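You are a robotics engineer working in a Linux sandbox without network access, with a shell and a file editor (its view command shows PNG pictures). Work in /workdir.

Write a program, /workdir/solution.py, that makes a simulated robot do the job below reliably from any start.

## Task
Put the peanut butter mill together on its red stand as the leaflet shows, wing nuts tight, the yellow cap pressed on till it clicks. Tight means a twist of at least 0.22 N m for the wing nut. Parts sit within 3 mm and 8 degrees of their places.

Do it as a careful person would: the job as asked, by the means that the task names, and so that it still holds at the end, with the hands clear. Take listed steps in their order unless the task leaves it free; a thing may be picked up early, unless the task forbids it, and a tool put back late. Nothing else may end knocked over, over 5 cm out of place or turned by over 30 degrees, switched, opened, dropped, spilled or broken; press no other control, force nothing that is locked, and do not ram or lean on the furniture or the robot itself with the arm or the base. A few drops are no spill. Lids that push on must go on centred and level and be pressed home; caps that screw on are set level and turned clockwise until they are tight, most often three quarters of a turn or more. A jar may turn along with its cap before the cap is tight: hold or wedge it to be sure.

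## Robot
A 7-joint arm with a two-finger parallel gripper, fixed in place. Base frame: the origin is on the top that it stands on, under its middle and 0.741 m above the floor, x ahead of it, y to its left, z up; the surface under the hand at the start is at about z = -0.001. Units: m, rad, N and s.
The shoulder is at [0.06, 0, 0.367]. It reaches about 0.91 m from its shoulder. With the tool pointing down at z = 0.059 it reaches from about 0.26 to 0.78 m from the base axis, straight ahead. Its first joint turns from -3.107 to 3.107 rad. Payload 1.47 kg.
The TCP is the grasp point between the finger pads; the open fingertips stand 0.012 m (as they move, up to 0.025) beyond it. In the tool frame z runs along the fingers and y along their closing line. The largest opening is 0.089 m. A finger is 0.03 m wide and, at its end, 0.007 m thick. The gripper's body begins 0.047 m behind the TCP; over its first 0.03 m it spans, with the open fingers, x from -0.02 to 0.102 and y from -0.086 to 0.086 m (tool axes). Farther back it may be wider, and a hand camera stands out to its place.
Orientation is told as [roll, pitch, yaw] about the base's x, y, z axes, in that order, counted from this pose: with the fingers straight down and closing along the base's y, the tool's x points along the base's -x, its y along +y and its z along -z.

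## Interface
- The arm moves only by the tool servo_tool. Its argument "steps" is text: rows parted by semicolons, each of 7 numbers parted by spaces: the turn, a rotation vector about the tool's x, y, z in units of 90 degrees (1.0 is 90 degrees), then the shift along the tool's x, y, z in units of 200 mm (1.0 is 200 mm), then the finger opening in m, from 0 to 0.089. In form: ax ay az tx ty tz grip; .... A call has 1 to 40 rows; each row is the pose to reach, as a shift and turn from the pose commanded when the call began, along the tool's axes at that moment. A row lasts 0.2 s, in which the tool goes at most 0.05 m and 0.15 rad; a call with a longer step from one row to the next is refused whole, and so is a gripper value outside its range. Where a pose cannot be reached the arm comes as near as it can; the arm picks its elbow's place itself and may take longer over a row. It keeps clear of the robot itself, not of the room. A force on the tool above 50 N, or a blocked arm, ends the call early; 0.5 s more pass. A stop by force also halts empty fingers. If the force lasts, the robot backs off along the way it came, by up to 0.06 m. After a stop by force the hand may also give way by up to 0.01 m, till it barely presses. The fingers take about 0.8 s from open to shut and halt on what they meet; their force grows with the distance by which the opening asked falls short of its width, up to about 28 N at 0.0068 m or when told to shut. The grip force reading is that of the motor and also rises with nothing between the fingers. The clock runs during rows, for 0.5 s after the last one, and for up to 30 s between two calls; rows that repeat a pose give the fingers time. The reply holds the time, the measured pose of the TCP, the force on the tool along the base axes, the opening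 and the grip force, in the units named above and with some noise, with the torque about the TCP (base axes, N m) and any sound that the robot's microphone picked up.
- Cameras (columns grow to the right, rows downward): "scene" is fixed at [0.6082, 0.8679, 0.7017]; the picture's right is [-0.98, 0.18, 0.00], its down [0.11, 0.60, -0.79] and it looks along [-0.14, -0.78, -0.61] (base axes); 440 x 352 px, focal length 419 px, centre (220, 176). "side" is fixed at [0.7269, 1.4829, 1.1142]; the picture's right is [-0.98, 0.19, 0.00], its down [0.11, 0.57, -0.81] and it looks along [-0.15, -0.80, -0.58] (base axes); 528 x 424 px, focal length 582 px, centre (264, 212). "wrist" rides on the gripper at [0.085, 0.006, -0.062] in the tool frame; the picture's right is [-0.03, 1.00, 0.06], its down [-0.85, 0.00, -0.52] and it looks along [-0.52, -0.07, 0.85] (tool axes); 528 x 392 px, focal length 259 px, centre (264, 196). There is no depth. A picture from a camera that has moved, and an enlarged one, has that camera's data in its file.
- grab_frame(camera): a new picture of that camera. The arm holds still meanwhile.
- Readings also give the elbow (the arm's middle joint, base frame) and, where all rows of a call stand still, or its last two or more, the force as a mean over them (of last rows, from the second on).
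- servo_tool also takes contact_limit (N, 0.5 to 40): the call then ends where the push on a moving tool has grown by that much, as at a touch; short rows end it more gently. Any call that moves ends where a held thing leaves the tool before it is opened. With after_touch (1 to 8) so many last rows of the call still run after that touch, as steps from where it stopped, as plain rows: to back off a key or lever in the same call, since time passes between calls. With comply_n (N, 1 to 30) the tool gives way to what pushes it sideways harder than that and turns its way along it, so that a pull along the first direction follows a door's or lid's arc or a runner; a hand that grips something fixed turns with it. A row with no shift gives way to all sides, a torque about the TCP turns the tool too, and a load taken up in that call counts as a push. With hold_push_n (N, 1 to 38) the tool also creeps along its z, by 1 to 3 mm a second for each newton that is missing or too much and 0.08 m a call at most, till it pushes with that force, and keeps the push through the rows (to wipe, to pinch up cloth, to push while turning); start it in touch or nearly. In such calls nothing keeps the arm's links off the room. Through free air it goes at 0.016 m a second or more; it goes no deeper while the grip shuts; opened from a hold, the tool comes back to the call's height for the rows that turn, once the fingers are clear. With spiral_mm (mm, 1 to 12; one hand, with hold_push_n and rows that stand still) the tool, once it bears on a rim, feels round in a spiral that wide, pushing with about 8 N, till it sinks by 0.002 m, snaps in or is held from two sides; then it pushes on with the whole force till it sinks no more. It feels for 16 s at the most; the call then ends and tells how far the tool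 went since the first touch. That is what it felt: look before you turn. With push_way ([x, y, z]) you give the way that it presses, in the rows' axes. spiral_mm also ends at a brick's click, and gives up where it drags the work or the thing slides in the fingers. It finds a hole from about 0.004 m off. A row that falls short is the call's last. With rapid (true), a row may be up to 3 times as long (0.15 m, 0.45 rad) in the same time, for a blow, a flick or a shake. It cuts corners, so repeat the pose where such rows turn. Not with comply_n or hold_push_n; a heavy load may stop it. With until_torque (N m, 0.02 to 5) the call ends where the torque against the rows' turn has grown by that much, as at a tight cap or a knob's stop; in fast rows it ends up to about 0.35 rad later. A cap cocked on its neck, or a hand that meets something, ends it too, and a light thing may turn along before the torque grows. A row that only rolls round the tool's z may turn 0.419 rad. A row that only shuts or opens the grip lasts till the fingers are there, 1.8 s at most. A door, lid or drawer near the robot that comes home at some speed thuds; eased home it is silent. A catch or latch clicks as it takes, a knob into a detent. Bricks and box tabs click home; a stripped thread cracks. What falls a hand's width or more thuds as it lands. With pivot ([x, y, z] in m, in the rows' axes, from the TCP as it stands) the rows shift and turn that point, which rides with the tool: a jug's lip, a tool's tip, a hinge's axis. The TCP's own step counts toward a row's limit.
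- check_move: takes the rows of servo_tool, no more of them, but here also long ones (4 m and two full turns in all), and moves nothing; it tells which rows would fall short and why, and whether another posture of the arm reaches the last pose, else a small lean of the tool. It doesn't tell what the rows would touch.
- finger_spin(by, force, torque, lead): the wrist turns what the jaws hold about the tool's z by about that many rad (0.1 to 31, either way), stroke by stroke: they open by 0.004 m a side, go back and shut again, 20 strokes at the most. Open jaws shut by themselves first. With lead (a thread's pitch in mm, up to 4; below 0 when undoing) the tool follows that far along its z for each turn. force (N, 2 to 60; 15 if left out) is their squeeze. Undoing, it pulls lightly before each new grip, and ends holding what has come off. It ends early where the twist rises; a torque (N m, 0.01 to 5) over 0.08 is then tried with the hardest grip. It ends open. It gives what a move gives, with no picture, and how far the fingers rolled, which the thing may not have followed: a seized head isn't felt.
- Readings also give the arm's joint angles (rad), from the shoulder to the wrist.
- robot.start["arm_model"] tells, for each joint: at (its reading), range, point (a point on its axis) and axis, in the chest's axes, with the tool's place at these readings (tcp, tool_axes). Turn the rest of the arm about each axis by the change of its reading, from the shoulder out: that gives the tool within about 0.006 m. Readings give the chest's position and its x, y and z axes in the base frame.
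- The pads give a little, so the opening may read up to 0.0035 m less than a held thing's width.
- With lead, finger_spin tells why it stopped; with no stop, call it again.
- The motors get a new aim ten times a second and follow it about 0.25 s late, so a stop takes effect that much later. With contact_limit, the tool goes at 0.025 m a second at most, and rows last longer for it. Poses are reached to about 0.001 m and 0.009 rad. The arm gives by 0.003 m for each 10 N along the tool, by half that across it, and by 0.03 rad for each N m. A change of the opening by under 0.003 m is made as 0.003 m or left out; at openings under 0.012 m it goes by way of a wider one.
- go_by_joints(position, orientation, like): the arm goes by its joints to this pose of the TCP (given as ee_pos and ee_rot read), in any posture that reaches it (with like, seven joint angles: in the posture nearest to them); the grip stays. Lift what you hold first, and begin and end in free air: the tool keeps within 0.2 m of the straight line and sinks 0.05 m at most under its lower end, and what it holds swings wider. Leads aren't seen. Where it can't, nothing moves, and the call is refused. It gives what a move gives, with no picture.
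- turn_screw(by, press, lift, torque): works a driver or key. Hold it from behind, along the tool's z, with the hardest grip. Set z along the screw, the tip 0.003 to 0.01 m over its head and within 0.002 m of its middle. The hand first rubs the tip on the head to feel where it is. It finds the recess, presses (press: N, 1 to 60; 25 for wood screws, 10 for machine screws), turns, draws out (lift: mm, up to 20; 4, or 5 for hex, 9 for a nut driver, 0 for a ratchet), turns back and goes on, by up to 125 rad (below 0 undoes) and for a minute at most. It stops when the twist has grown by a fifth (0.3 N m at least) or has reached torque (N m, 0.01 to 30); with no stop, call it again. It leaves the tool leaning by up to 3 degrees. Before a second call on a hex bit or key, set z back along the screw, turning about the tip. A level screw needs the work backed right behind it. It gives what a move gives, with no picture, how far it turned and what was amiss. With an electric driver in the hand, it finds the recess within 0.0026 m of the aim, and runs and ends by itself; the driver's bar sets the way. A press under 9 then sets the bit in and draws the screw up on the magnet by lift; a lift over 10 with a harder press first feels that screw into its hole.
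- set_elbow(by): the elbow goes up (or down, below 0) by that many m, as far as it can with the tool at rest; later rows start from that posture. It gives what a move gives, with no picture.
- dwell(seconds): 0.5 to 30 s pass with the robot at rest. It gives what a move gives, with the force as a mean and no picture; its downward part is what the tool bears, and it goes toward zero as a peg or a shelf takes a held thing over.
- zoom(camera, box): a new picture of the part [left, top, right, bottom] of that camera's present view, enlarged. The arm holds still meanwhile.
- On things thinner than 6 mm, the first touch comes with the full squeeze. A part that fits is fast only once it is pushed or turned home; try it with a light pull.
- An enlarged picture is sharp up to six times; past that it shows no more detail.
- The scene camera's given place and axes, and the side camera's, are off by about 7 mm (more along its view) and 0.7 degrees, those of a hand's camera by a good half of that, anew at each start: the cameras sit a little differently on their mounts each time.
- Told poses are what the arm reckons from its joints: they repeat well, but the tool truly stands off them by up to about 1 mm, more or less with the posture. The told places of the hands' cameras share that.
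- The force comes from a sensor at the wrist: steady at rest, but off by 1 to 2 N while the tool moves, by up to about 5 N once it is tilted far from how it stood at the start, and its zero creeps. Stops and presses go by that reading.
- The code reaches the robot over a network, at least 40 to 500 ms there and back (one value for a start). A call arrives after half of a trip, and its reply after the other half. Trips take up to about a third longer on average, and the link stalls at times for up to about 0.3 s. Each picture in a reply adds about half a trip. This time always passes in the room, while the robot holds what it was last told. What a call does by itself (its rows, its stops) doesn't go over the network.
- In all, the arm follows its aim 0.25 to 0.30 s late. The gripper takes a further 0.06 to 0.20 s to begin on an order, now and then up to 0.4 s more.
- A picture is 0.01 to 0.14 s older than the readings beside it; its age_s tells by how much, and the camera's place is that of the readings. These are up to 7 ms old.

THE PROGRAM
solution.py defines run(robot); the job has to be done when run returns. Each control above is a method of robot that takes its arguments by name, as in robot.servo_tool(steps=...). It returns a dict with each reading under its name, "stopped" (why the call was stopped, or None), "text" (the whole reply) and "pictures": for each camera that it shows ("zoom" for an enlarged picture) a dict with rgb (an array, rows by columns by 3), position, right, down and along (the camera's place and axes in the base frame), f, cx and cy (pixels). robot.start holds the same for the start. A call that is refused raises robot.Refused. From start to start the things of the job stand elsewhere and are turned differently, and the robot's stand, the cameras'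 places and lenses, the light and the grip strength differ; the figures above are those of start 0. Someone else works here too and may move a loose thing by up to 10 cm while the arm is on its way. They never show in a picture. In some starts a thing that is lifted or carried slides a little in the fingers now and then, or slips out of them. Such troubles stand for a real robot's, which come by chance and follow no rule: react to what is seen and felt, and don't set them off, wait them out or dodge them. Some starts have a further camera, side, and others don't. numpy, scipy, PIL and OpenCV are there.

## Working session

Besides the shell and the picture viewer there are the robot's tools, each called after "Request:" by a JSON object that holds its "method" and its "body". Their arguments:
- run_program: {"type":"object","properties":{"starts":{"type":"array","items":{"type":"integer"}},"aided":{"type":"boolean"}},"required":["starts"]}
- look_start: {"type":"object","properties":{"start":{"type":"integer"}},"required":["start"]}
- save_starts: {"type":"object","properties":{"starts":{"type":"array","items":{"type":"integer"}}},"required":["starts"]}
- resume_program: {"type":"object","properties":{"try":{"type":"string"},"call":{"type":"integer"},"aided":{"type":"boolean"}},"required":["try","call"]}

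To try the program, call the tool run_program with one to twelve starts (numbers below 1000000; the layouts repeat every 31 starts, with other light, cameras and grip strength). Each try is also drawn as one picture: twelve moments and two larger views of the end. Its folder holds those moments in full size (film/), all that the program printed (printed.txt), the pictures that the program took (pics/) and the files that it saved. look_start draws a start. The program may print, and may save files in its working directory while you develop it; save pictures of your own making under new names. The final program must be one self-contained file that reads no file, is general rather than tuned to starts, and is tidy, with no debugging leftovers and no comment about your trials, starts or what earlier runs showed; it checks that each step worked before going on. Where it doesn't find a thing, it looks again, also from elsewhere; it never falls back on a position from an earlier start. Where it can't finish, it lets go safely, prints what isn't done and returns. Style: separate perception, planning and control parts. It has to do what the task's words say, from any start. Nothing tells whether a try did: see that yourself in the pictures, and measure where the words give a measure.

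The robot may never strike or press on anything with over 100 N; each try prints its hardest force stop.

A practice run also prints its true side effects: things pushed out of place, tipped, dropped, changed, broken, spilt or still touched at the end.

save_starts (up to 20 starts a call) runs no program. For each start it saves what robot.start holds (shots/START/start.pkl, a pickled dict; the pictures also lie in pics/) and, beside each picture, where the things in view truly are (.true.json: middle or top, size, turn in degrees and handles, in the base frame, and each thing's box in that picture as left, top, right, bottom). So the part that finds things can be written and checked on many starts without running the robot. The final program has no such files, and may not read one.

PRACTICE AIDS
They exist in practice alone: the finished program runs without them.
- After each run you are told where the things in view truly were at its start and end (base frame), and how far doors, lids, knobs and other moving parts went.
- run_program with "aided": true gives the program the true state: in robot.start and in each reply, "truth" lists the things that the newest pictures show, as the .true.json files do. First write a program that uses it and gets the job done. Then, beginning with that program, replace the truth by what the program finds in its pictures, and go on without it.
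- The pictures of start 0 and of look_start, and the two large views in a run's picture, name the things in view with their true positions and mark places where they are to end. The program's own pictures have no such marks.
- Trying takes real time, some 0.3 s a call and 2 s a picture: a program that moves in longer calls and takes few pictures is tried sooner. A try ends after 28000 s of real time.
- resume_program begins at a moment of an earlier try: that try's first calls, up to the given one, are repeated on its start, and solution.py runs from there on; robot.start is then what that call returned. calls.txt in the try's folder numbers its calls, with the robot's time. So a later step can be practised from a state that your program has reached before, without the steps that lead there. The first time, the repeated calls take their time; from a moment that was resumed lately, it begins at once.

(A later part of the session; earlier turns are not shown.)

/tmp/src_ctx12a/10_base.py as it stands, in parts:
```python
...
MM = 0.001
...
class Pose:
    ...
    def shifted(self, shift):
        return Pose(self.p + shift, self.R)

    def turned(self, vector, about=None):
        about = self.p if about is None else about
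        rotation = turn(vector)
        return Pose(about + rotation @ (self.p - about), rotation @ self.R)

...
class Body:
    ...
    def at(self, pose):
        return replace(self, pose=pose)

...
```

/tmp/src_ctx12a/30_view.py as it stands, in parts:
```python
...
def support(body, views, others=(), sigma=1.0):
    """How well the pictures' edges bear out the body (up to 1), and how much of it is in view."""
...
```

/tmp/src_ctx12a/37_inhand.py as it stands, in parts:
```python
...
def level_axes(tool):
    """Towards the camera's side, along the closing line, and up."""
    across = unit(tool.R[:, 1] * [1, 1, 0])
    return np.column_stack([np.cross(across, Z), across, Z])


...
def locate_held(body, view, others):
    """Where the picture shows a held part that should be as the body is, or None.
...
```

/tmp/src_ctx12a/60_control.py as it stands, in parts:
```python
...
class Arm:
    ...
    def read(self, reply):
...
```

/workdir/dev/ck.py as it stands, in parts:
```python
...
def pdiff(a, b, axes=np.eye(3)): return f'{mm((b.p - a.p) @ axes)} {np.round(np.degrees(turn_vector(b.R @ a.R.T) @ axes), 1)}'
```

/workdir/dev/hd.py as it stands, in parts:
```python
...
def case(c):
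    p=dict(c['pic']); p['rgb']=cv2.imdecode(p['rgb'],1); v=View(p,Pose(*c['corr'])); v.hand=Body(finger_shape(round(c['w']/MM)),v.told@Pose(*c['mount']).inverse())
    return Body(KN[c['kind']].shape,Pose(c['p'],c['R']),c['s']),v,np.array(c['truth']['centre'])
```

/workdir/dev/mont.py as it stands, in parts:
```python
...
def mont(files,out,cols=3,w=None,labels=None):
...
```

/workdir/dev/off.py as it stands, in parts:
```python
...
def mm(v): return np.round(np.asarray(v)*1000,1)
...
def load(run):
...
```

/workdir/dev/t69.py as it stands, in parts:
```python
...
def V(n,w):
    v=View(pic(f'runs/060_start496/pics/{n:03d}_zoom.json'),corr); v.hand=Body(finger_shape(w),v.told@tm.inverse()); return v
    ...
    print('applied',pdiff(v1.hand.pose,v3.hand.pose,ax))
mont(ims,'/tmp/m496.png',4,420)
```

View /tmp/m496.png

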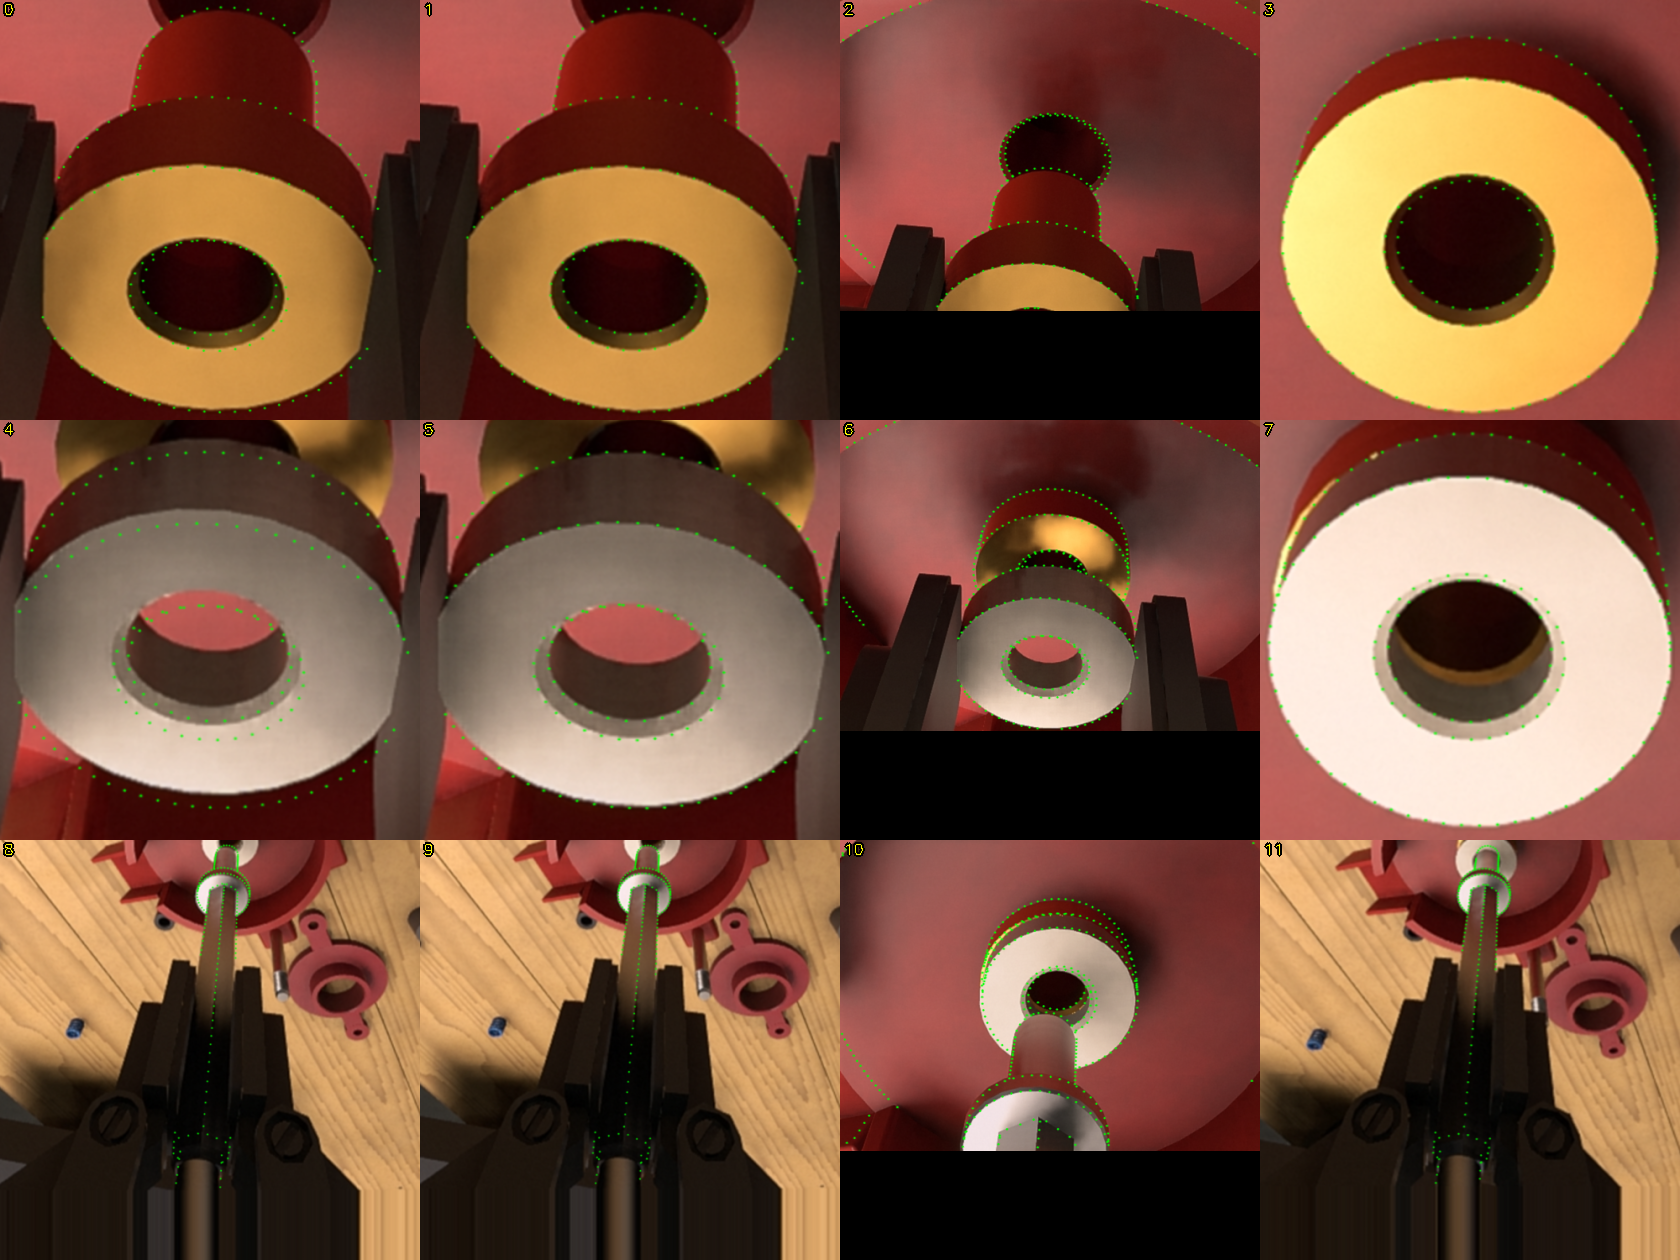

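```bash
cd /workdir; cat > dev/t70.py <<'EOF'
exec(open('dev/t69.py').read().split("mont(ims")[0].replace('print(','(lambda *a:0)('))
held=load.at(v1.hand.pose@load.pose)
rng=np.random.default_rng(0); ims=[]
for k in range(30):
    w=rng.choice([8,9,10,11,12]); v1=V(120,w)
    b=held.at(held.pose.shifted(rng.normal(0,.25*MM,3)).turned(Z*rng.normal(0,.01)))
    f=locate_held(b,v1,others)
    print(k,w,f and pdiff(held.pose,f.pose,ax),np.round(support(f,[v1],others),2),np.round(support(b,[v1],others),2))
for n in (121,125,144,197):
    v=V(n,10); print(n,pdiff(plan.target.path[0],v.hand.pose,ax),v.f)
EOF
python3 dev/t70.py; cat dev/hd.py; cat dev/t65.py; cat src/30_view.py
```

```text
0 12 [-2.3 -0.5  5.7] [ 0.   0.  -2.5] [0.7  0.75] [0.68 0.83]
1 11 [-2.3 -0.5  5.7] [ 0.   0.  -2.5] [0.7  0.74] [0.66 0.7 ]
2 10 [ 1.  -0.5 -0.6] [ 0.  -0.  -1.9] [0.69 0.69] [0.63 0.68]
3 12 [ 0.8 -0.5 -0.1] [-0.  -0.  -1.9] [0.69 0.77] [0.66 0.83]
4 8 [ 0.5 -0.5  0.3] [ 0. -0. -2.] [0.68 0.68] [0.62 0.68]
5 9 [-2.4 -0.5  5.7] [ 0.   0.  -2.3] [0.68 0.67] [0.65 0.68]
6 12 [-2.3 -0.5  5.7] [ 0.   0.  -2.5] [0.7  0.75] [0.67 0.83]
7 12 [-2.3 -0.5  5.7] [ 0.   0.  -2.5] [0.7  0.75] [0.69 0.83]
8 10 [-2.4 -0.5  5.7] [ 0.   0.  -2.4] [0.69 0.67] [0.66 0.68]
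9 10 [ 0.6 -0.5  0.2] [-0. -0. -2.] [0.68 0.69] [0.64 0.69]
10 9 [ 0.5 -0.5  0.5] [ 0. -0. -2.] [0.68 0.68] [0.65 0.68]
11 12 [ 2.4 -0.6 -3. ] [ 0.   0.  -2.5] [0.7  0.77] [0.62 0.77]
12 11 [-2.4 -0.5  5.7] [ 0.   0.  -2.4] [0.7  0.74] [0.65 0.7 ]
13 9 [ 2.  -0.5 -2.3] [ 0.  -0.  -2.5] [0.69 0.66] [0.65 0.68]
14 11 [ 0.5 -0.5  0.4] [ 0.  -0.  -1.9] [0.7  0.76] [0.65 0.71]
15 10 [ 0.7 -0.4  0. ] [-0.  -0.  -1.6] [0.68 0.69] [0.55 0.7 ]
16 10 [ 0.9 -0.5 -0.3] [-0. -0. -2.] [0.69 0.69] [0.67 0.69]
17 10 [ 0.4 -0.5  0.5] [-0. -0. -2.] [0.69 0.69] [0.63 0.68]
18 9 [ 2.3 -0.6 -3. ] [ 0.   0.  -2.5] [0.69 0.67] [0.62 0.68]
19 11 [-2.3 -0.5  5.7] [ 0.   0.  -2.6] [0.7  0.74] [0.66 0.76]
20 12 [ 2.2 -0.6 -2.8] [ 0.   0.  -2.7] [0.7  0.77] [0.61 0.83]
21 8 [ 0.8 -0.5 -0.1] [-0.  -0.  -1.8] [0.68 0.68] [0.62 0.68]
22 9 [ 0.7 -0.5 -0. ] [-0.  -0.  -2.1] [0.67 0.68] [0.65 0.68]
23 9 [ 2.4 -0.5 -2.9] [ 0.   0.  -2.3] [0.69 0.66] [0.57 0.69]
24 8 [ 0.7 -0.5  0. ] [ 0.  -0.  -1.9] [0.67 0.68] [0.62 0.69]
25 11 [-2.3 -0.5  5.7] [ 0.   0.  -2.5] [0.7  0.74] [0.66 0.71]
26 11 [ 0.6 -0.5  0.2] [ 0.  -0.  -1.9] [0.69 0.76] [0.66 0.7 ]
27 8 [ 0.8 -0.5 -0. ] [ 0.  -0.  -1.9] [0.67 0.68] [0.58 0.68]
28 8 [-2.4 -0.5  5.7] [ 0.   0.  -2.4] [0.68 0.67] [0.64 0.68]
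29 8 [ 0.7 -0.5  0.1] [-0.  -0.  -1.9] [0.67 0.68] [0.66 0.69]
121 [-0.2 -0.3 52.1] [-0.2  0.1  0. ] 1394.1
125 [ 2.4  1.  29.9] [0.1 0.3 2.1] 295.5
144 [ 3.4  1.3 29.8] [0.1 0.2 0.8] 294.2
197 [-0.5 -0.1 52. ] [-0.2  0.3  0. ] 1394.1
exec(open('/workdir/dev/off.py').read())
D=pickle.load(open('/tmp/heldall.pkl','rb')); KN={k.name:k for k in KINDS}
def case(c):
    p=dict(c['pic']); p['rgb']=cv2.imdecode(p['rgb'],1); v=View(p,Pose(*c['corr'])); v.hand=Body(finger_shape(round(c['w']/MM)),v.told@Pose(*c['mount']).inverse())
    return Body(KN[c['kind']].shape,Pose(c['p'],c['R']),c['s']),v,np.array(c['truth']['centre'])
exec(open('/workdir/dev/hd.py').read())
import inspect
src=open('src/37_inhand.py').read().replace("    spins = np","    LOG['fit']=score,fit\n    spins = np").replace("    if slid_score >","    LOG['slid']=slid_score,slid\n    if slid_score >").replace("    if swung_score >","    LOG['swung']=swung_score,swung\n    if swung_score >")
exec(src); out=[]
for i,c in list(enumerate(D))[int(sys.argv[1])::2]:
    b,v,t=case(c); LOG={}; ax=level_axes(v.hand.pose); f=locate_held(b,v,[]) or b; LOG['res']=0,f
    out.append(dict(i=i,kind=c['kind'],first=c['first'],prior=(t-b.middle)@ax*1000,**{k:(s,(x.middle-b.middle)@ax*1000,(t-x.middle)@ax*1000,np.degrees(x.pose.tilt)) for k,(s,x) in LOG.items()}))
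pickle.dump(out,open(f'/tmp/t65_{sys.argv[1]}.pkl','wb'))
# =============================================================================
# Perception: pictures, and fitting shapes to their edges
# =============================================================================

TONES = np.log(np.arange(256, dtype=np.float32) + 40)


class View:
    """A picture with the pose of its camera, and the hand as it stood then."""

    def __init__(self, picture, correction=Pose(), hand=None):
        axes = np.column_stack([picture[k] for k in ("right", "down", "along")])
        self.told = Pose(np.array(picture["position"], float), turn(turn_vector(axes)))
        self.pose = self.told @ correction
        self.rgb = np.ascontiguousarray(picture["rgb"])
        self.f = float(picture["f"])
        self.centre = np.array([picture["cx"], picture["cy"]]) - 0.5
        self.size = np.array(self.rgb.shape[1::-1])
        self.hand = hand

    def project(self, points):
        local = self.pose.local(points)
        return local[..., :2] / np.maximum(local[..., 2:], 1e-4) * self.f + self.centre

    def rays(self, pixels):
        flat = (np.asarray(pixels, float) - self.centre) / self.f
        return np.concatenate([flat, np.ones_like(flat[..., :1])], -1) @ self.pose.R.T

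    def on_level(self, pixels, z):
        rays = self.rays(pixels)
        return self.pose.p + rays * (z - self.pose.p[2]) / np.minimum(rays[..., 2:], -1e-3)

    def shows(self, pixels, margin=2):
        return ((pixels >= margin) & (pixels <= self.size - 1 - margin)).all(-1)

    def open_pixels(self, bodies=()):
        """A mask of the pixels that the hand and these bodies leave free."""
        mask = np.ones(self.size[::-1], np.uint8)
        for body in (self.hand, *bodies):
            for piece in body.shape.pieces:
                points = body.pose.apply(piece.skin * body.scale)
                points = points[self.pose.local(points)[:, 2] > 0.015]
                if len(points):
                    hull = cv2.convexHull(self.project(points).astype(np.int32))
                    cv2.fillConvexPoly(mask, hull, 0)
                    cv2.polylines(mask, [hull], True, 0, int(5 * MM / self.pixel_size(points.mean(0))) + 2)
        return mask

    def pixel_size(self, point):
        return max(self.pose.local(point)[2], 0.02) / self.f

    @lru_cache(maxsize=16)
    def smooth(self, sigma):
        """The blurred picture, with its dark tones spread out."""
        return cv2.GaussianBlur(cv2.LUT(self.rgb, TONES), (0, 0), sigma)

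    @lru_cache(maxsize=28)
    def grain(self, sigma):
        """Per pixel the doubled angle of its edge, as a vector up to 1 long for a clear edge."""
        gx, gy = (cv2.Sobel(self.smooth(sigma), cv2.CV_32F, *d, scale=0.125) for d in ((1, 0), (0, 1)))
        xx, yy, xy = (cv2.transform(product, np.ones((1, 3))) for product in (gx * gx, gy * gy, gx * gy))
        floor = 5 * float(np.median((xx + yy)[::3, ::3])) + 1e-6
        return cv2.merge([part / (xx + yy + floor) for part in (xx - yy, 2 * xy)]), floor


def sample(image, pixels):
    """The image's values at these pixels."""
    flat = pixels.reshape(-1, 2).astype(np.float32)
    grid = np.resize(flat, (len(flat) // 1024 + 1, 1024, 2))
    values = cv2.remap(image, grid, None, cv2.INTER_LINEAR, borderMode=cv2.BORDER_REPLICATE)
    return values.reshape(-1, *image.shape[2:])[:len(flat)].reshape(pixels.shape[:-1] + image.shape[2:])


@dataclass
class Outline:
    """The edge points of a body that a view shows; share is what others leave of them."""
    points: np.ndarray
    pixels: np.ndarray
    normals: np.ndarray
    weights: np.ndarray
    share: float

    def doubled(self):
        nx, ny = self.normals.T
        return np.c_[nx * nx - ny * ny, 2 * nx * ny]


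def outline(body, view, others=()):
    eye = view.pose.p
    points, tangents = body.edges(eye)
    weights = norm(np.cross(tangents, unit(points - eye)))
    own = ~body.hides(points, eye) & (weights > 0.15)
    points, tangents, weights = points[own], tangents[own], weights[own]
    pixels = view.project(points)
    seen = view.shows(pixels)
    for other in (*others, view.hand):
        if other is not None and seen.any() and other.may_hide(body, eye):
            seen[seen] = ~other.hides(points[seen], eye)
    along = unit(view.project(points + tangents * 0.1 * MM) - pixels)[seen]
    return Outline(points[seen], pixels[seen], along[:, ::-1] * [1, -1], weights[seen],
                   weights[seen].sum() / max(weights.sum(), 1e-9))


def support(body, views, others=(), sigma=1.0):
    """How well the pictures' edges bear out the body (up to 1), and how much of it is in view."""
    total = weight = share = 0.0
    for view in views:
        line = outline(body, view, others)
        share += line.share / len(views)
        if len(line.points):
            steps = np.array([-1.0, 0.0, 1.0])[:, None, None] * line.normals
            agreement = (sample(view.grain(sigma)[0], line.pixels + steps) * line.doubled()).sum(-1)
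            total += agreement.max(0) @ line.weights
            weight += line.weights.sum()
    return total / (weight + 3), share


def best_scored(pairs):
    """The (score, body) pair with the highest score."""
    return max(pairs, key=lambda pair: pair[0])


def colour(body, views, others=()):
    """The body's lightness against its surroundings, and its warmth (red over blue)."""
    found = []
    for view in views:
        points = body.skin
        seen = view.shows(view.project(points))
        for other in (body, view.hand, *others):
            seen &= ~other.hides(points, view.pose.p)
        if seen.sum() > 5:
            around = body.middle + 2 * body.radius * towards(circle(24))
            own, ground = (np.median(sample(view.smooth(0.5), view.project(p)), 0)
                           for p in (0.85 * points[seen] + 0.15 * body.middle, around))
            found.append((own[:2].mean() - ground[:2].mean(), own[0] - own[2]))
    return np.mean(found, 0) if found else np.zeros(2)


def edge_offsets(view, line, reach):
    """For each outline point: how far off (pixels) the nearest clear edge is, and how clear."""
    sigma = 0.8 if reach < 5 else 1.5
    steps = np.arange(-np.ceil(reach) - 1.5, np.ceil(reach) + 1.75, 0.5)
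    across = line.pixels[:, None] + steps[None, :, None] * line.normals[:, None]
    along = (line.normals[:, ::-1] * [1, -1])[:, None]
    tones = sum(sample(view.smooth(sigma), across + k * along) for k in (-1.5, 0, 1.5)) / 3
    slope = norm(tones[:, 2:] - tones[:, :-2])
    before, here, after = slope[:, :-2], slope[:, 1:-1], slope[:, 2:]
    clear = here ** 2 / (here ** 2 + view.grain(sigma)[1])
    merit = np.where((here >= before) & (here >= after),
                     clear * here ** 0.3 * np.exp(-(steps[2:-2] / reach) ** 2), 0)
    pick = np.arange(len(merit)), merit.argmax(1)
    bend = np.maximum(2 * here[pick] - before[pick] - after[pick], 1e-9)
    offsets = steps[2:-2][pick[1]] + np.clip(0.25 * (after[pick] - before[pick]) / bend, -0.5, 0.5)
    return offsets, np.where(merit[pick] > 0, clear[pick], 0)


FREEDOMS = ("x", "y", "z", "roll", "pitch", "yaw", "scale")


def refine(body, views, others=(), reach=2 * MM, axes=np.eye(3), **spreads):
    """Fits a body to the edges near its outline.

    The keywords name what may change (FREEDOMS, along and about the given axes) and
    by how much it is expected to.
    """
    free = [FREEDOMS.index(name) for name in spreads]
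    prior = 1 / np.array(list(spreads.values())) ** 2
    moved = np.zeros(len(free))
    for narrowing in (1, 1, 0.6, 0.4, 0.2, 0, 0):
        matrix, vector, middle = np.diag(prior), -prior * moved, body.middle
        for view in views:
            line = outline(body, view, others)
            if len(line.points) < 5:
                continue
            pixels = np.clip(narrowing * reach / view.pixel_size(middle), 1.5, 25)
            offsets, clear = edge_offsets(view, line, pixels)
            local = view.pose.local(line.points)
            inward = -(line.normals * local[:, :2]).sum(1) / local[:, 2]
            pull = np.c_[line.normals, inward] @ view.pose.R.T * (view.f / local[:, 2:])
            lever = line.points - middle
            rates = np.c_[pull @ axes, np.cross(lever, pull) @ axes, (lever * pull).sum(1)][:, free]
            weights = 0.3 * line.weights * clear / (1 + (offsets / (0.4 * pixels)) ** 2)
            matrix = matrix + rates.T @ (weights[:, None] * rates)
            vector = vector + rates.T @ (weights * offsets)
        step = np.zeros(7)
        step[free] = np.linalg.solve(matrix, vector)
        moved += step[free]
        pose = body.pose.turned(axes @ step[3:6], middle)
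        pose = pose.shifted(axes @ step[:3] + step[6] * (pose.p - middle))
        body = Body(body.shape, pose, body.scale * (1 + step[6]))
    return body


def scan(bodies, views, reach, grain, others=(), plane=(X, Y), keep=1):
    """Slides each body over a plane and gives the best-fitting (score, body) pairs.

    The grain is the coarseness of the search, as a length.
    """
    steps = np.arange(-reach, reach + grain / 4, grain / 2)
    shifts = (steps[:, None, None] * plane[0] + steps[None, :, None] * plane[1]).reshape(-1, 3)
    shifts = shifts[norm(shifts) <= reach]
    middle, layers = bodies[0].middle, []
    for view in views:
        wanted = 0.6 * grain / view.pixel_size(middle)
        sigma = min((1.0, 1.5, 2.2, 3.3, 5.0), key=lambda s: abs(np.log(s / wanted)))
        stride = max(1, int(sigma))
        half = int(1.3 * reach / view.pixel_size(middle) / stride) + 2
        padded = np.pad(view.grain(sigma)[0][::stride, ::stride], ((half,) * 2, (half,) * 2, (0, 0)))
        layers.append((view, stride, half, padded))
    found = []
    for body in bodies:
        total, weight = np.zeros(len(shifts)), 3.0
        for view, stride, half, padded in layers:
            line = outline(body, view, others)
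            if len(line.points) < 5:
                continue
            cells = np.round(line.pixels / stride).astype(int)
            cells = np.minimum(cells, (view.size - 1) // stride)
            (u0, v0), (u1, v1) = cells.min(0), cells.max(0) + 1
            pattern = np.zeros((v1 - v0, u1 - u0, 2), np.float32)
            np.add.at(pattern, (cells[:, 1] - v0, cells[:, 0] - u0),
                      line.doubled() * line.weights[:, None])
            scores = cv2.matchTemplate(padded[v0:v1 + 2 * half, u0:u1 + 2 * half], pattern,
                                       cv2.TM_CCORR)
            anchor = line.points.mean(0)
            total += sample(scores, (view.project(anchor + shifts) - view.project(anchor)) / stride + half)
            weight += line.weights.sum()
        best = total.argmax()
        found.append((total[best] / weight, body.at(body.pose.shifted(shifts[best]))))
    return sorted(found, key=lambda pair: -pair[0])[:keep]
```

```bash
cd /workdir; grep -n "SPINDLE" src/20_shapes.py -A4 | head -30; ls dev | tr '\n' ' '; cat dev/t64.py; python3 - <<'EOF'
exec(open('/workdir/dev/hd.py').read())
S=[c for c in D if c['kind']=='spindle']; print(len(S), S[0].keys(), S[0]['truth'])
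print([(c.get('run'),c.get('n'),c['first']) for c in S])
EOF
```

```text
96:SPINDLE = Kind("spindle", Shape(cone(5.9, 0, 36), cone(11.7, 36, 41), hexagon(12, 41, 144.2, step=2.5),
97-                                cone(4.5, 144.2, 158.8, sharp=(0, 1)), cone(4.5, 158.8, 160.4, 2.9, sharp=(0, 1))),
98-               HEX, rests(93), slants=rests(50, 58, 66, 74, 82, 100, 107, 114, 122, 130))
99-BLOCK = Kind("spindle block", Shape(box(-37.5, 37.5, -37.5, 37.5, 0, 41, step=3)), np.pi / 2, rests(0))
100-PLATE = Kind("toothed plate", Shape(cone(42, 0, 8.7), cone(14, 8.7, 21.2), hex_bore(21.2)), HEX, rests(0, 180))
--
122:KINDS = (UPPER, HOPPER, PLATE, BLOCK, SPINDLE, CRANK, WORM, BUSH, RING, NUT, CAP, SPACER, SPRING)
123-
124-
build.sh cal.py ck.py e1.py e10.py e11.py e12.py e13.py e14.py e15.py e16.py e17.py e18.py e19.py e2.py e20.py e3.py e4.py e5.py e6.py e7.py e8.py e9.py ed.py ends.py gaps.sh harness.py hd.py held_all.pkl ih.py lib0.py meas.py meas2.py mont.py n.sh nutlog.py o.sh off.py plot.py pv.py res.sh rv.py slips.py stands.pkl studs.py summ.py sv.py t1.py t10.py t11.py t12.py t13.py t14.py t15.py t16.py t17.py t18.py t19.py t2.py t20.py t21.py t22.py t23.py t24.py t25.py t26.py t27.py t28.py t29.py t3.py t30.py t31.py t32.py t33.py t34.py t35.py t36.py t37.py t38.py t39.py t4.py t40.py t41.py t42.py t43.py t44.py t45.py t46.py t47.py t48.py t49.py t5.py t50.py t51.py t52.py t53.py t54.py t55.py t56.py t57.py t58.py t59.py t6.py t60.py t61.py t62.py t63.py t64.py t65.py t66.py t67.py t68.py t69.py t7.py t70.py t8.py t9.py trace.py truth.pkl w.sh zb.py zm.py exec(open('/workdir/dev/off.py').read()); exec(open('/workdir/dev/ck.py').read())
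out=[]
for d in sorted(glob.glob('runs/*')):
    if not all(os.path.exists(d+'/'+f) for f in('held.pkl','rec.pkl','ck_0.pkl')): continue
    H={}
    with open(d+'/held.pkl','rb') as f:
        while True:
            try: h=pickle.load(f); H[h[0]]=h
            except EOFError: break
    c=pickle.load(open(d+'/ck_0.pkl','rb')); w=0; last=None
    with open(d+'/rec.pkl','rb') as f:
        for n in range(max(H)+1):
            try: name,_,r=pickle.load(f)
            except EOFError: break
            if not isinstance(r,dict): continue
            w=r.get('grip_width',w)
            if name=='go_by_joints': last=None
            if n in H and name=='zoom':
                _,k,p,R,s=H[n]; T=[t for t in r.get('truth') or () if t['name'] in NAMES and NAMES[t['name']].name==k and norm(np.array(t['centre'])-p)<0.09]
                if T: out.append(dict(run=d[5:],n=n,kind=k,p=p,R=R,s=s,pic=r['pictures']['zoom'],corr=c['corr'],mount=c['mount'],w=w,truth=min(T,key=lambda t:norm(np.array(t['centre'])-p)),first=last is None))
                last=n
pickle.dump(out,open('/tmp/heldall.pkl','wb')); print(len(out))
61 dict_keys(['run', 'n', 'kind', 'p', 'R', 's', 'pic', 'corr', 'mount', 'w', 'truth', 'first']) {'name': 'mill spindle', 'centre': [0.531, 0.273, 0.17], 'size': [0.023, 0.023, 0.153], 'yaw': 122.0, 'tilt': 0, 'foot_top_z': [0.094, 0.247]}
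[('019_start44', 107, True), ('019_start48', 105, True), ('019_start56', 102, True), ('019_start61', 147, True), ('025_start51', 99, True), ('025_start53', 111, True), ('025_start62', 104, True), ('025_start67', 102, True), ('025_start79', 105, True), ('025_start92', 105, True), ('028_start62', 132, True), ('028_start63', 105, True), ('028_start65', 104, True), ('028_start66', 104, True), ('028_start67', 106, True), ('028_start92', 105, True), ('030_start64', 112, True), ('030_start68', 130, True), ('030_start69', 109, True), ('030_start70', 101, True), ('030_start71', 103, True), ('030_start72', 103, True), ('031_start73', 148, True), ('031_start74', 144, True), ('032_start75', 103, True), ('032_start76', 104, True), ('032_start77', 180, True), ('032_start78', 103, True), ('032_start80', 103, True), ('032_start81', 104, True), ('032_start81', 109, False), ('033_start83', 222, True), ('033_start84', 270, True), ('033_start84', 275, False), ('033_start85', 242, True), ('034_start86', 145, True), ('034_start87', 128, True), ('034_start88', 143, True), ('034_start89', 104, True), ('034_start90', 105, True), ('034_start91', 162, True), ('035_start108', 104, True), ('035_start113', 97, True), ('035_start114', 143, True), ('035_start115', 105, True), ('035_start116', 105, True), ('035_start118', 102, True), ('037_start102', 103, True), ('037_start106', 103, True), ('037_start112', 104, True), ('037_start149', 104, True), ('040_start206', 97, True), ('040_start209', 161, True), ('040_start210', 104, True), ('041_start147', 106, True), ('041_start150', 104, True), ('041_start151', 105, True), ('041_start152', 107, True), ('041_start153', 202, True), ('041_start154', 107, True), ('044_start316', 161, True)]
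```

```bash
cd /workdir; cat > dev/t71.py <<'EOF'
exec(open('/workdir/dev/hd.py').read())
S=[c for c in D if c['kind']=='spindle' and c['first']]; out=[]
for c in S:
    with open(f"runs/{c['run']}/rec.pkl",'rb') as f:
        for n in range(c['n']+2): name,_,r=pickle.load(f)
    if name=='zoom': out.append((c,dict(c,pic=r['pictures']['zoom'])))
pickle.dump(out,open('/tmp/sp.pkl','wb')); print(len(out))
EOF
python3 dev/t71.py
cat > dev/t72.py <<'EOF'
exec(open('/workdir/dev/hd.py').read())
S=pickle.load(open('/tmp/sp.pkl','rb')); ims=[]
for c,c2 in S[int(sys.argv[1])::2]:
    b,v,t=case(c); _,v2,_=case(c2); ax=level_axes(v.hand.pose); s=f"{c['run']:13s} prior {mm((b.middle-t)@ax)}"
    for vv in v,v2:
        s+=' |'
        for dz in (0,5,-4):
            g=b.at(b.pose.shifted(dz*MM*Z)); f=locate_held(g,vv,[]) or g
            e=(f.pose.p-b.pose.p)@ax*1000; s+=' %5.1f %5.1f (%.2f)'%(e[0],e[2],support(f,[vv])[0])
    print(s,flush=True)
EOF
(python3 dev/t72.py 0 > /tmp/a0.txt & python3 dev/t72.py 1 > /tmp/a1.txt; wait); cat /tmp/a0.txt /tmp/a1.txt
```

```text
59
019_start44   prior [-0.7  1.   0.3] |   0.2   0.0 (0.73)   3.6  -3.1 (0.68)  -1.3   3.0 (0.72) |   0.8   0.0 (0.86)   1.0  -0.3 (0.85)   1.0  -0.2 (0.85)
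019_start56   prior [-1.2 -0.2 -0.4] |   0.5   0.0 (0.72)   0.1   0.8 (0.71)   0.1   0.5 (0.72) |  -0.0   0.0 (0.84)  -0.3   0.6 (0.83)  -0.3   0.5 (0.83)
025_start51   prior [-0.6  0.3  0.8] |  -0.1   0.0 (0.73)   0.3  -0.8 (0.73)   1.8  -4.0 (0.74) |  -0.4   0.0 (0.83)  -0.1   0.9 (0.87)  -0.1   0.9 (0.87)
025_start62   prior [ 0.7 -0.5 -0.9] |  -0.2   0.0 (0.73)  -0.9   1.5 (0.63)   1.3  -2.9 (0.70) |  -0.2   0.0 (0.88)   0.3   0.1 (0.89)   0.3   0.1 (0.89)
025_start79   prior [-0.5  0.1  0.5] |  -0.6   0.9 (0.71)  -0.4   5.0 (0.56)   0.5  -1.3 (0.76) |  -0.2   0.0 (0.88)   1.0  -2.8 (0.86)   1.4  -4.0 (0.84)
028_start62   prior [1.3 0.1 2.8] |   0.2  -3.9 (0.77)   1.4  -2.3 (0.65)   0.2  -4.0 (0.77) |   0.6  -3.8 (0.90)   0.5  -3.8 (0.90)  -0.1  -4.0 (0.90)
028_start65   prior [ 0.2  0.6 -0.6] |   0.1   0.0 (0.75)  -4.7  10.1 (0.69)  -1.4   3.3 (0.77) |  -0.1   0.0 (0.86)   0.5  -1.4 (0.83)   0.5  -1.5 (0.83)
028_start67   prior [ 0.  -0.6 -0.5] |   0.4   0.0 (0.69)  -4.0   8.1 (0.64)  -5.1   5.7 (0.49) |   0.5   0.0 (0.84)   0.5   0.9 (0.85)   0.7  -1.1 (0.81)
030_start64   prior [-0.2  0.1 -0.9] |  -0.6   0.0 (0.75)  -1.2   1.1 (0.75)  -1.2   1.1 (0.75) |  -0.5   0.0 (0.81)  -0.1  -0.8 (0.83)  -0.2  -0.6 (0.82)
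030_start69   prior [-0.3  0.5 -0.8] |  -0.1   0.0 (0.72)  -3.3   6.4 (0.70)  -3.6   2.9 (0.71) |  -0.2   0.0 (0.83)   1.0  -2.8 (0.81)   1.6  -4.0 (0.80)
030_start71   prior [-0.  -0.1  0. ] |  -0.1   0.0 (0.72)  -1.0   2.0 (0.68)   1.5  -4.0 (0.64) |  -0.0   0.0 (0.87)   0.8  -1.6 (0.84)   1.4  -4.0 (0.86)
031_start73   prior [ 0.3 -0.4 -0.6] |   0.3   0.0 (0.66)  -2.8   3.2 (0.73)  -0.6   0.3 (0.73) |   0.5   0.4 (0.85)   0.4   0.5 (0.85)   0.5   0.5 (0.85)
032_start75   prior [ 0.2 -0.1  0.5] |  -0.1   0.0 (0.74)  -4.0   8.2 (0.65)  -1.9   3.9 (0.65) |   0.8   0.0 (0.89)   0.8   0.1 (0.89)   0.9  -0.1 (0.89)
032_start77   prior [-0.6  0.5  0.4] |  -0.4   0.0 (0.72)  -0.3  -0.2 (0.72)   1.0  -2.9 (0.66) |   0.4  -2.1 (0.80)   0.4  -2.1 (0.80)   1.3  -4.0 (0.80)
032_start80   prior [-0.1  0.4  0.5] |  -0.1   0.0 (0.74)  -5.9   3.9 (0.70)  -3.3   1.8 (0.75) |   0.1   0.0 (0.85)   1.2  -1.4 (0.87)   1.5  -2.0 (0.87)
033_start83   prior [-0.1 -0.   0.6] |  -0.2   0.0 (0.76)  -0.8   1.1 (0.76)  -0.1  -0.3 (0.77) |  -0.0   0.0 (0.84)   1.1  -3.0 (0.78)   1.6  -4.0 (0.77)
033_start85   prior [ 1.3  0.8 -0.6] |   0.0   0.0 (0.71)   1.1   0.0 (0.72)  -1.7   3.3 (0.73) |  -0.2   0.0 (0.81)   0.6  -1.5 (0.80)   0.8  -1.9 (0.80)
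034_start87   prior [-1.7  0.4  0.5] |  -0.0   0.0 (0.64)   4.1  -3.8 (0.56)  -1.0   1.9 (0.61) |   0.2   0.0 (0.82)   0.6  -0.6 (0.82)   0.9  -1.3 (0.82)
034_start89   prior [ 0.1 -0.7 -0.5] |   0.5   0.0 (0.72)   0.1   5.0 (0.53)  -1.4   2.4 (0.69) |   0.5   0.0 (0.84)   1.0  -0.8 (0.83)   1.0  -0.8 (0.84)
034_start91   prior [0.7 0.7 0.8] |  -0.5   0.0 (0.74)  -3.8   7.0 (0.66)  -1.8   2.7 (0.69) |  -0.9   0.0 (0.82)  -0.5  -0.9 (0.81)   0.8  -4.0 (0.82)
035_start113  prior [-0.2  0.5  1.3] |  -0.7   0.0 (0.75)   1.3  -3.8 (0.68)  -1.5   1.3 (0.74) |  -0.7   0.0 (0.83)   0.8  -2.3 (0.82)   1.2  -4.0 (0.80)
035_start115  prior [-0.7  0.2 -0.1] |  -0.9   3.2 (0.78)  -0.9   3.3 (0.78)  -0.9   3.2 (0.78) |   0.1   0.0 (0.88)   0.4  -0.8 (0.88)   0.4  -0.9 (0.88)
035_start118  prior [ 1.1 -0.1 -1.1] |   0.5   0.0 (0.66)   2.3  -0.3 (0.65)   2.4  -4.3 (0.55) |  -0.5   3.2 (0.88)  -0.5   3.4 (0.88)  -0.4   3.2 (0.88)
037_start106  prior [ 0.7 -1.4  0.9] |  -0.4   0.0 (0.68)   1.3  -0.5 (0.61)  -0.2  -0.3 (0.69) |  -0.1   0.0 (0.85)   1.0  -2.1 (0.84)   1.0  -2.1 (0.84)
037_start149  prior [-1.  -0.2 -0.8] |   0.5   0.0 (0.67)   3.4  -2.9 (0.63)   2.8  -4.7 (0.56) |   0.4   0.0 (0.80)  -0.3   2.9 (0.86)  -0.3   2.9 (0.86)
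040_start209  prior [ 0.3 -0.2 -0.5] |  -0.5   1.1 (0.74)   0.1  -0.3 (0.67)  -0.5   1.1 (0.74) |  -0.3   0.0 (0.82)   0.0  -0.6 (0.82)   0.2  -1.0 (0.82)
041_start147  prior [ 1.4 -0.  -1. ] |  -2.2   3.9 (0.74)  -4.0   7.5 (0.70)  -2.2   4.0 (0.74) |  -0.5   0.0 (0.84)   0.0  -1.1 (0.82)   0.1  -1.2 (0.82)
041_start151  prior [ 0.6 -0.1 -0.5] |  -0.3   0.0 (0.69)   0.9   1.5 (0.66)  -0.9   1.1 (0.70) |  -0.4   0.0 (0.86)   0.8  -2.5 (0.82)   1.5  -4.0 (0.81)
041_start153  prior [ 0.5  0.6 -0.1] |   0.0   0.0 (0.75)  -1.7   1.1 (0.76)  -1.1   2.3 (0.78) |   1.6  -3.1 (0.84)   1.3  -2.7 (0.83)   1.7  -3.2 (0.85)
044_start316  prior [-0.6 -0.2  0.7] |  -0.2   0.0 (0.71)  -1.6   2.5 (0.71)   1.8  -4.0 (0.71) |   1.3  -2.7 (0.84)  -0.8   2.2 (0.88)   1.5  -4.0 (0.78)
019_start48   prior [-0.5 -0.1  0.8] |  -0.5   0.0 (0.74)  -1.7   2.5 (0.75)   0.6  -2.3 (0.70) |  -0.2   0.0 (0.86)   0.6  -1.6 (0.87)   0.6  -1.6 (0.87)
019_start61   prior [-0.4  0.7  0.3] |   0.3   0.0 (0.64)  -2.6   6.0 (0.63)  -4.3  -2.3 (0.68) |   0.7   0.0 (0.83)   1.3  -1.0 (0.81)   1.4  -1.1 (0.81)
025_start53   prior [ 0.5  0.1 -0.8] |   0.5   0.0 (0.75)   0.1   0.5 (0.76)   0.1   0.6 (0.76) |  -0.1   0.0 (0.89)  -0.0  -0.1 (0.89)   0.0  -0.2 (0.89)
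025_start67   prior [0.6 0.  0.1] |  -0.3   0.0 (0.71)  -5.6   9.5 (0.65)   1.4  -4.0 (0.62) |  -0.2   0.0 (0.81)  -0.4  -0.8 (0.78)   1.2  -4.0 (0.79)
025_start92   prior [-1.4 -0.4  0.2] |  -0.1   0.0 (0.73)   0.8  -1.5 (0.72)   1.8  -4.0 (0.71) |  -0.7   2.4 (0.90)   2.0  -4.6 (0.81)  -0.0   1.0 (0.89)
028_start63   prior [-0.4 -0.   0.5] |  -0.4   0.0 (0.73)  -4.8   9.0 (0.68)   1.4  -4.0 (0.67) |  -0.3   0.0 (0.87)   0.6  -2.1 (0.86)   1.4  -4.0 (0.84)
028_start66   prior [ 1.   0.4 -0.4] |   0.4   0.0 (0.72)   2.6  -0.6 (0.68)  -4.2   4.0 (0.53) |  -0.1   0.0 (0.83)   0.5  -1.0 (0.82)   0.8  -1.5 (0.82)
028_start92   prior [-1.8  0.2  1.1] |   0.2   0.0 (0.71)   1.6  -2.1 (0.71)   2.0  -3.4 (0.72) |   1.1   0.0 (0.86)   1.4  -0.7 (0.85)   1.4  -0.7 (0.85)
030_start68   prior [-0.  -0.7  0. ] |  -0.3   0.0 (0.73)  -0.3  -0.2 (0.72)  -0.3  -0.2 (0.73) |  -0.6   0.0 (0.86)  -1.1   2.4 (0.89)  -1.0   2.1 (0.89)
030_start70   prior [ 1.1  0.  -0.1] |  -0.0   0.0 (0.73)  -4.5   9.6 (0.68)  -4.4   5.2 (0.55) |   1.1  -2.4 (0.86)   1.1  -2.4 (0.86)   1.1  -2.7 (0.85)
030_start72   prior [ 0.2  0.1 -0.1] |   0.2   0.0 (0.74)  -1.2   2.6 (0.76)   0.7  -0.9 (0.74) |  -0.0   0.0 (0.80)   1.4  -2.6 (0.82)   1.4  -2.7 (0.79)
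031_start74   prior [ 0.6 -0.5  0.3] |  -1.0   0.0 (0.72)  -2.0   2.1 (0.67)  -0.8  -0.4 (0.72) |   0.6  -3.0 (0.84)   0.2  -2.0 (0.85)   0.8  -3.2 (0.84)
032_start76   prior [-0.4  0.7 -0.1] |  -0.1   0.0 (0.75)  -2.2   4.5 (0.70)   1.6  -4.0 (0.63) |   1.0  -2.6 (0.82)   1.0  -2.6 (0.82)   1.6  -4.0 (0.80)
032_start78   prior [ 0.3  0.3 -0.4] |  -0.1   0.0 (0.74)  -1.6   3.1 (0.75)   1.6  -4.0 (0.73) |  -0.0   0.5 (0.88)  -0.0   0.5 (0.89)  -0.3   1.1 (0.89)
032_start81   prior [-0.1  0.6 -0.5] |  -1.8   3.2 (0.72)  -0.6   5.0 (0.63)  -1.8   3.2 (0.72) |  -1.2   3.7 (0.89)  -1.2   3.6 (0.89)  -1.1   3.6 (0.89)
033_start84   prior [ 0.5  0.3 -0.3] |  -0.3   3.1 (0.55)   1.2   5.0 (0.43)   0.4   1.1 (0.73) |   0.2   0.0 (0.84)   0.7   2.0 (0.86)   0.4   0.8 (0.84)
034_start86   prior [-1.5  0.8  0.6] |   0.4   0.0 (0.67)  -0.0   5.0 (0.55)  -1.6   4.0 (0.60) |   0.1   0.0 (0.84)   1.3  -2.7 (0.83)   1.4  -2.8 (0.83)
034_start88   prior [-0.6  1.   0.7] |   0.7  -0.8 (0.73)  -2.4   7.5 (0.64)  -0.4   2.1 (0.66) |   0.3   0.0 (0.89)   1.2  -1.7 (0.90)   1.2  -1.7 (0.90)
034_start90   prior [-0.3 -0.5  0.5] |  -0.4   0.0 (0.73)   0.1  -0.5 (0.74)   1.2  -3.1 (0.67) |  -0.1   0.0 (0.88)   0.7  -1.5 (0.87)   0.7  -1.5 (0.87)
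035_start108  prior [-0.9  0.5 -0. ] |   0.3   0.0 (0.73)  -0.8   2.3 (0.74)   2.0  -3.1 (0.67) |   0.3   0.0 (0.88)   1.1  -0.8 (0.90)   1.8  -2.6 (0.83)
035_start114  prior [-0.2  1.3  0.3] |  -0.2   0.0 (0.75)   3.3  -3.5 (0.67)   2.4  -5.0 (0.64) |  -0.1   0.0 (0.90)   0.6  -2.0 (0.86)   0.8  -2.3 (0.85)
035_start116  prior [-0.2  0.2 -0.1] |  -1.8   3.1 (0.75)  -1.8   3.1 (0.75)  -0.5   0.5 (0.73) |  -0.5   1.7 (0.86)  -0.5   1.7 (0.86)  -0.5   1.7 (0.86)
037_start102  prior [0.8 0.6 0.9] |  -0.3   0.0 (0.76)  -3.7   6.2 (0.77)   1.6  -4.0 (0.67) |  -0.2   0.0 (0.82)   0.5  -1.4 (0.82)   1.3  -4.0 (0.84)
037_start112  prior [ 0.3 -0.4 -0.7] |  -0.6   0.8 (0.69)   0.9  -2.0 (0.64)  -2.1   3.6 (0.71) |  -1.5   4.3 (0.83)  -1.5   4.3 (0.83)  -1.5   4.3 (0.83)
040_start206  prior [-0.7  0.2  0.6] |   0.1   0.0 (0.70)  -1.2   2.5 (0.67)   1.3  -2.4 (0.66) |   0.2   0.0 (0.86)   0.8  -1.1 (0.86)   0.8  -1.1 (0.86)
040_start210  prior [0.6 0.3 0.1] |  -0.7   0.0 (0.73)  -2.3   3.0 (0.75)  -5.7  -1.2 (0.75) |  -0.3   0.0 (0.84)  -0.0  -1.5 (0.82)  -0.2  -0.2 (0.83)
041_start150  prior [-0.3  0.4  0.1] |  -0.1   0.0 (0.72)   0.2  -0.5 (0.73)   1.0  -4.0 (0.67) |  -0.2   0.0 (0.88)   1.1  -2.6 (0.87)   1.1  -2.6 (0.87)
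041_start152  prior [-1.  -0.3  0.6] |   0.2   0.0 (0.72)   0.4  -0.6 (0.74)   5.1  -9.4 (0.58) |   1.5  -1.7 (0.85)   1.5  -1.8 (0.85)   0.4   0.7 (0.88)
041_start154  prior [0.1 0.1 0.2] |   0.0   0.0 (0.72)  -1.3   2.8 (0.71)   1.4  -2.9 (0.66) |   0.1   0.0 (0.88)   1.0  -1.6 (0.88)   1.0  -1.5 (0.88)
```

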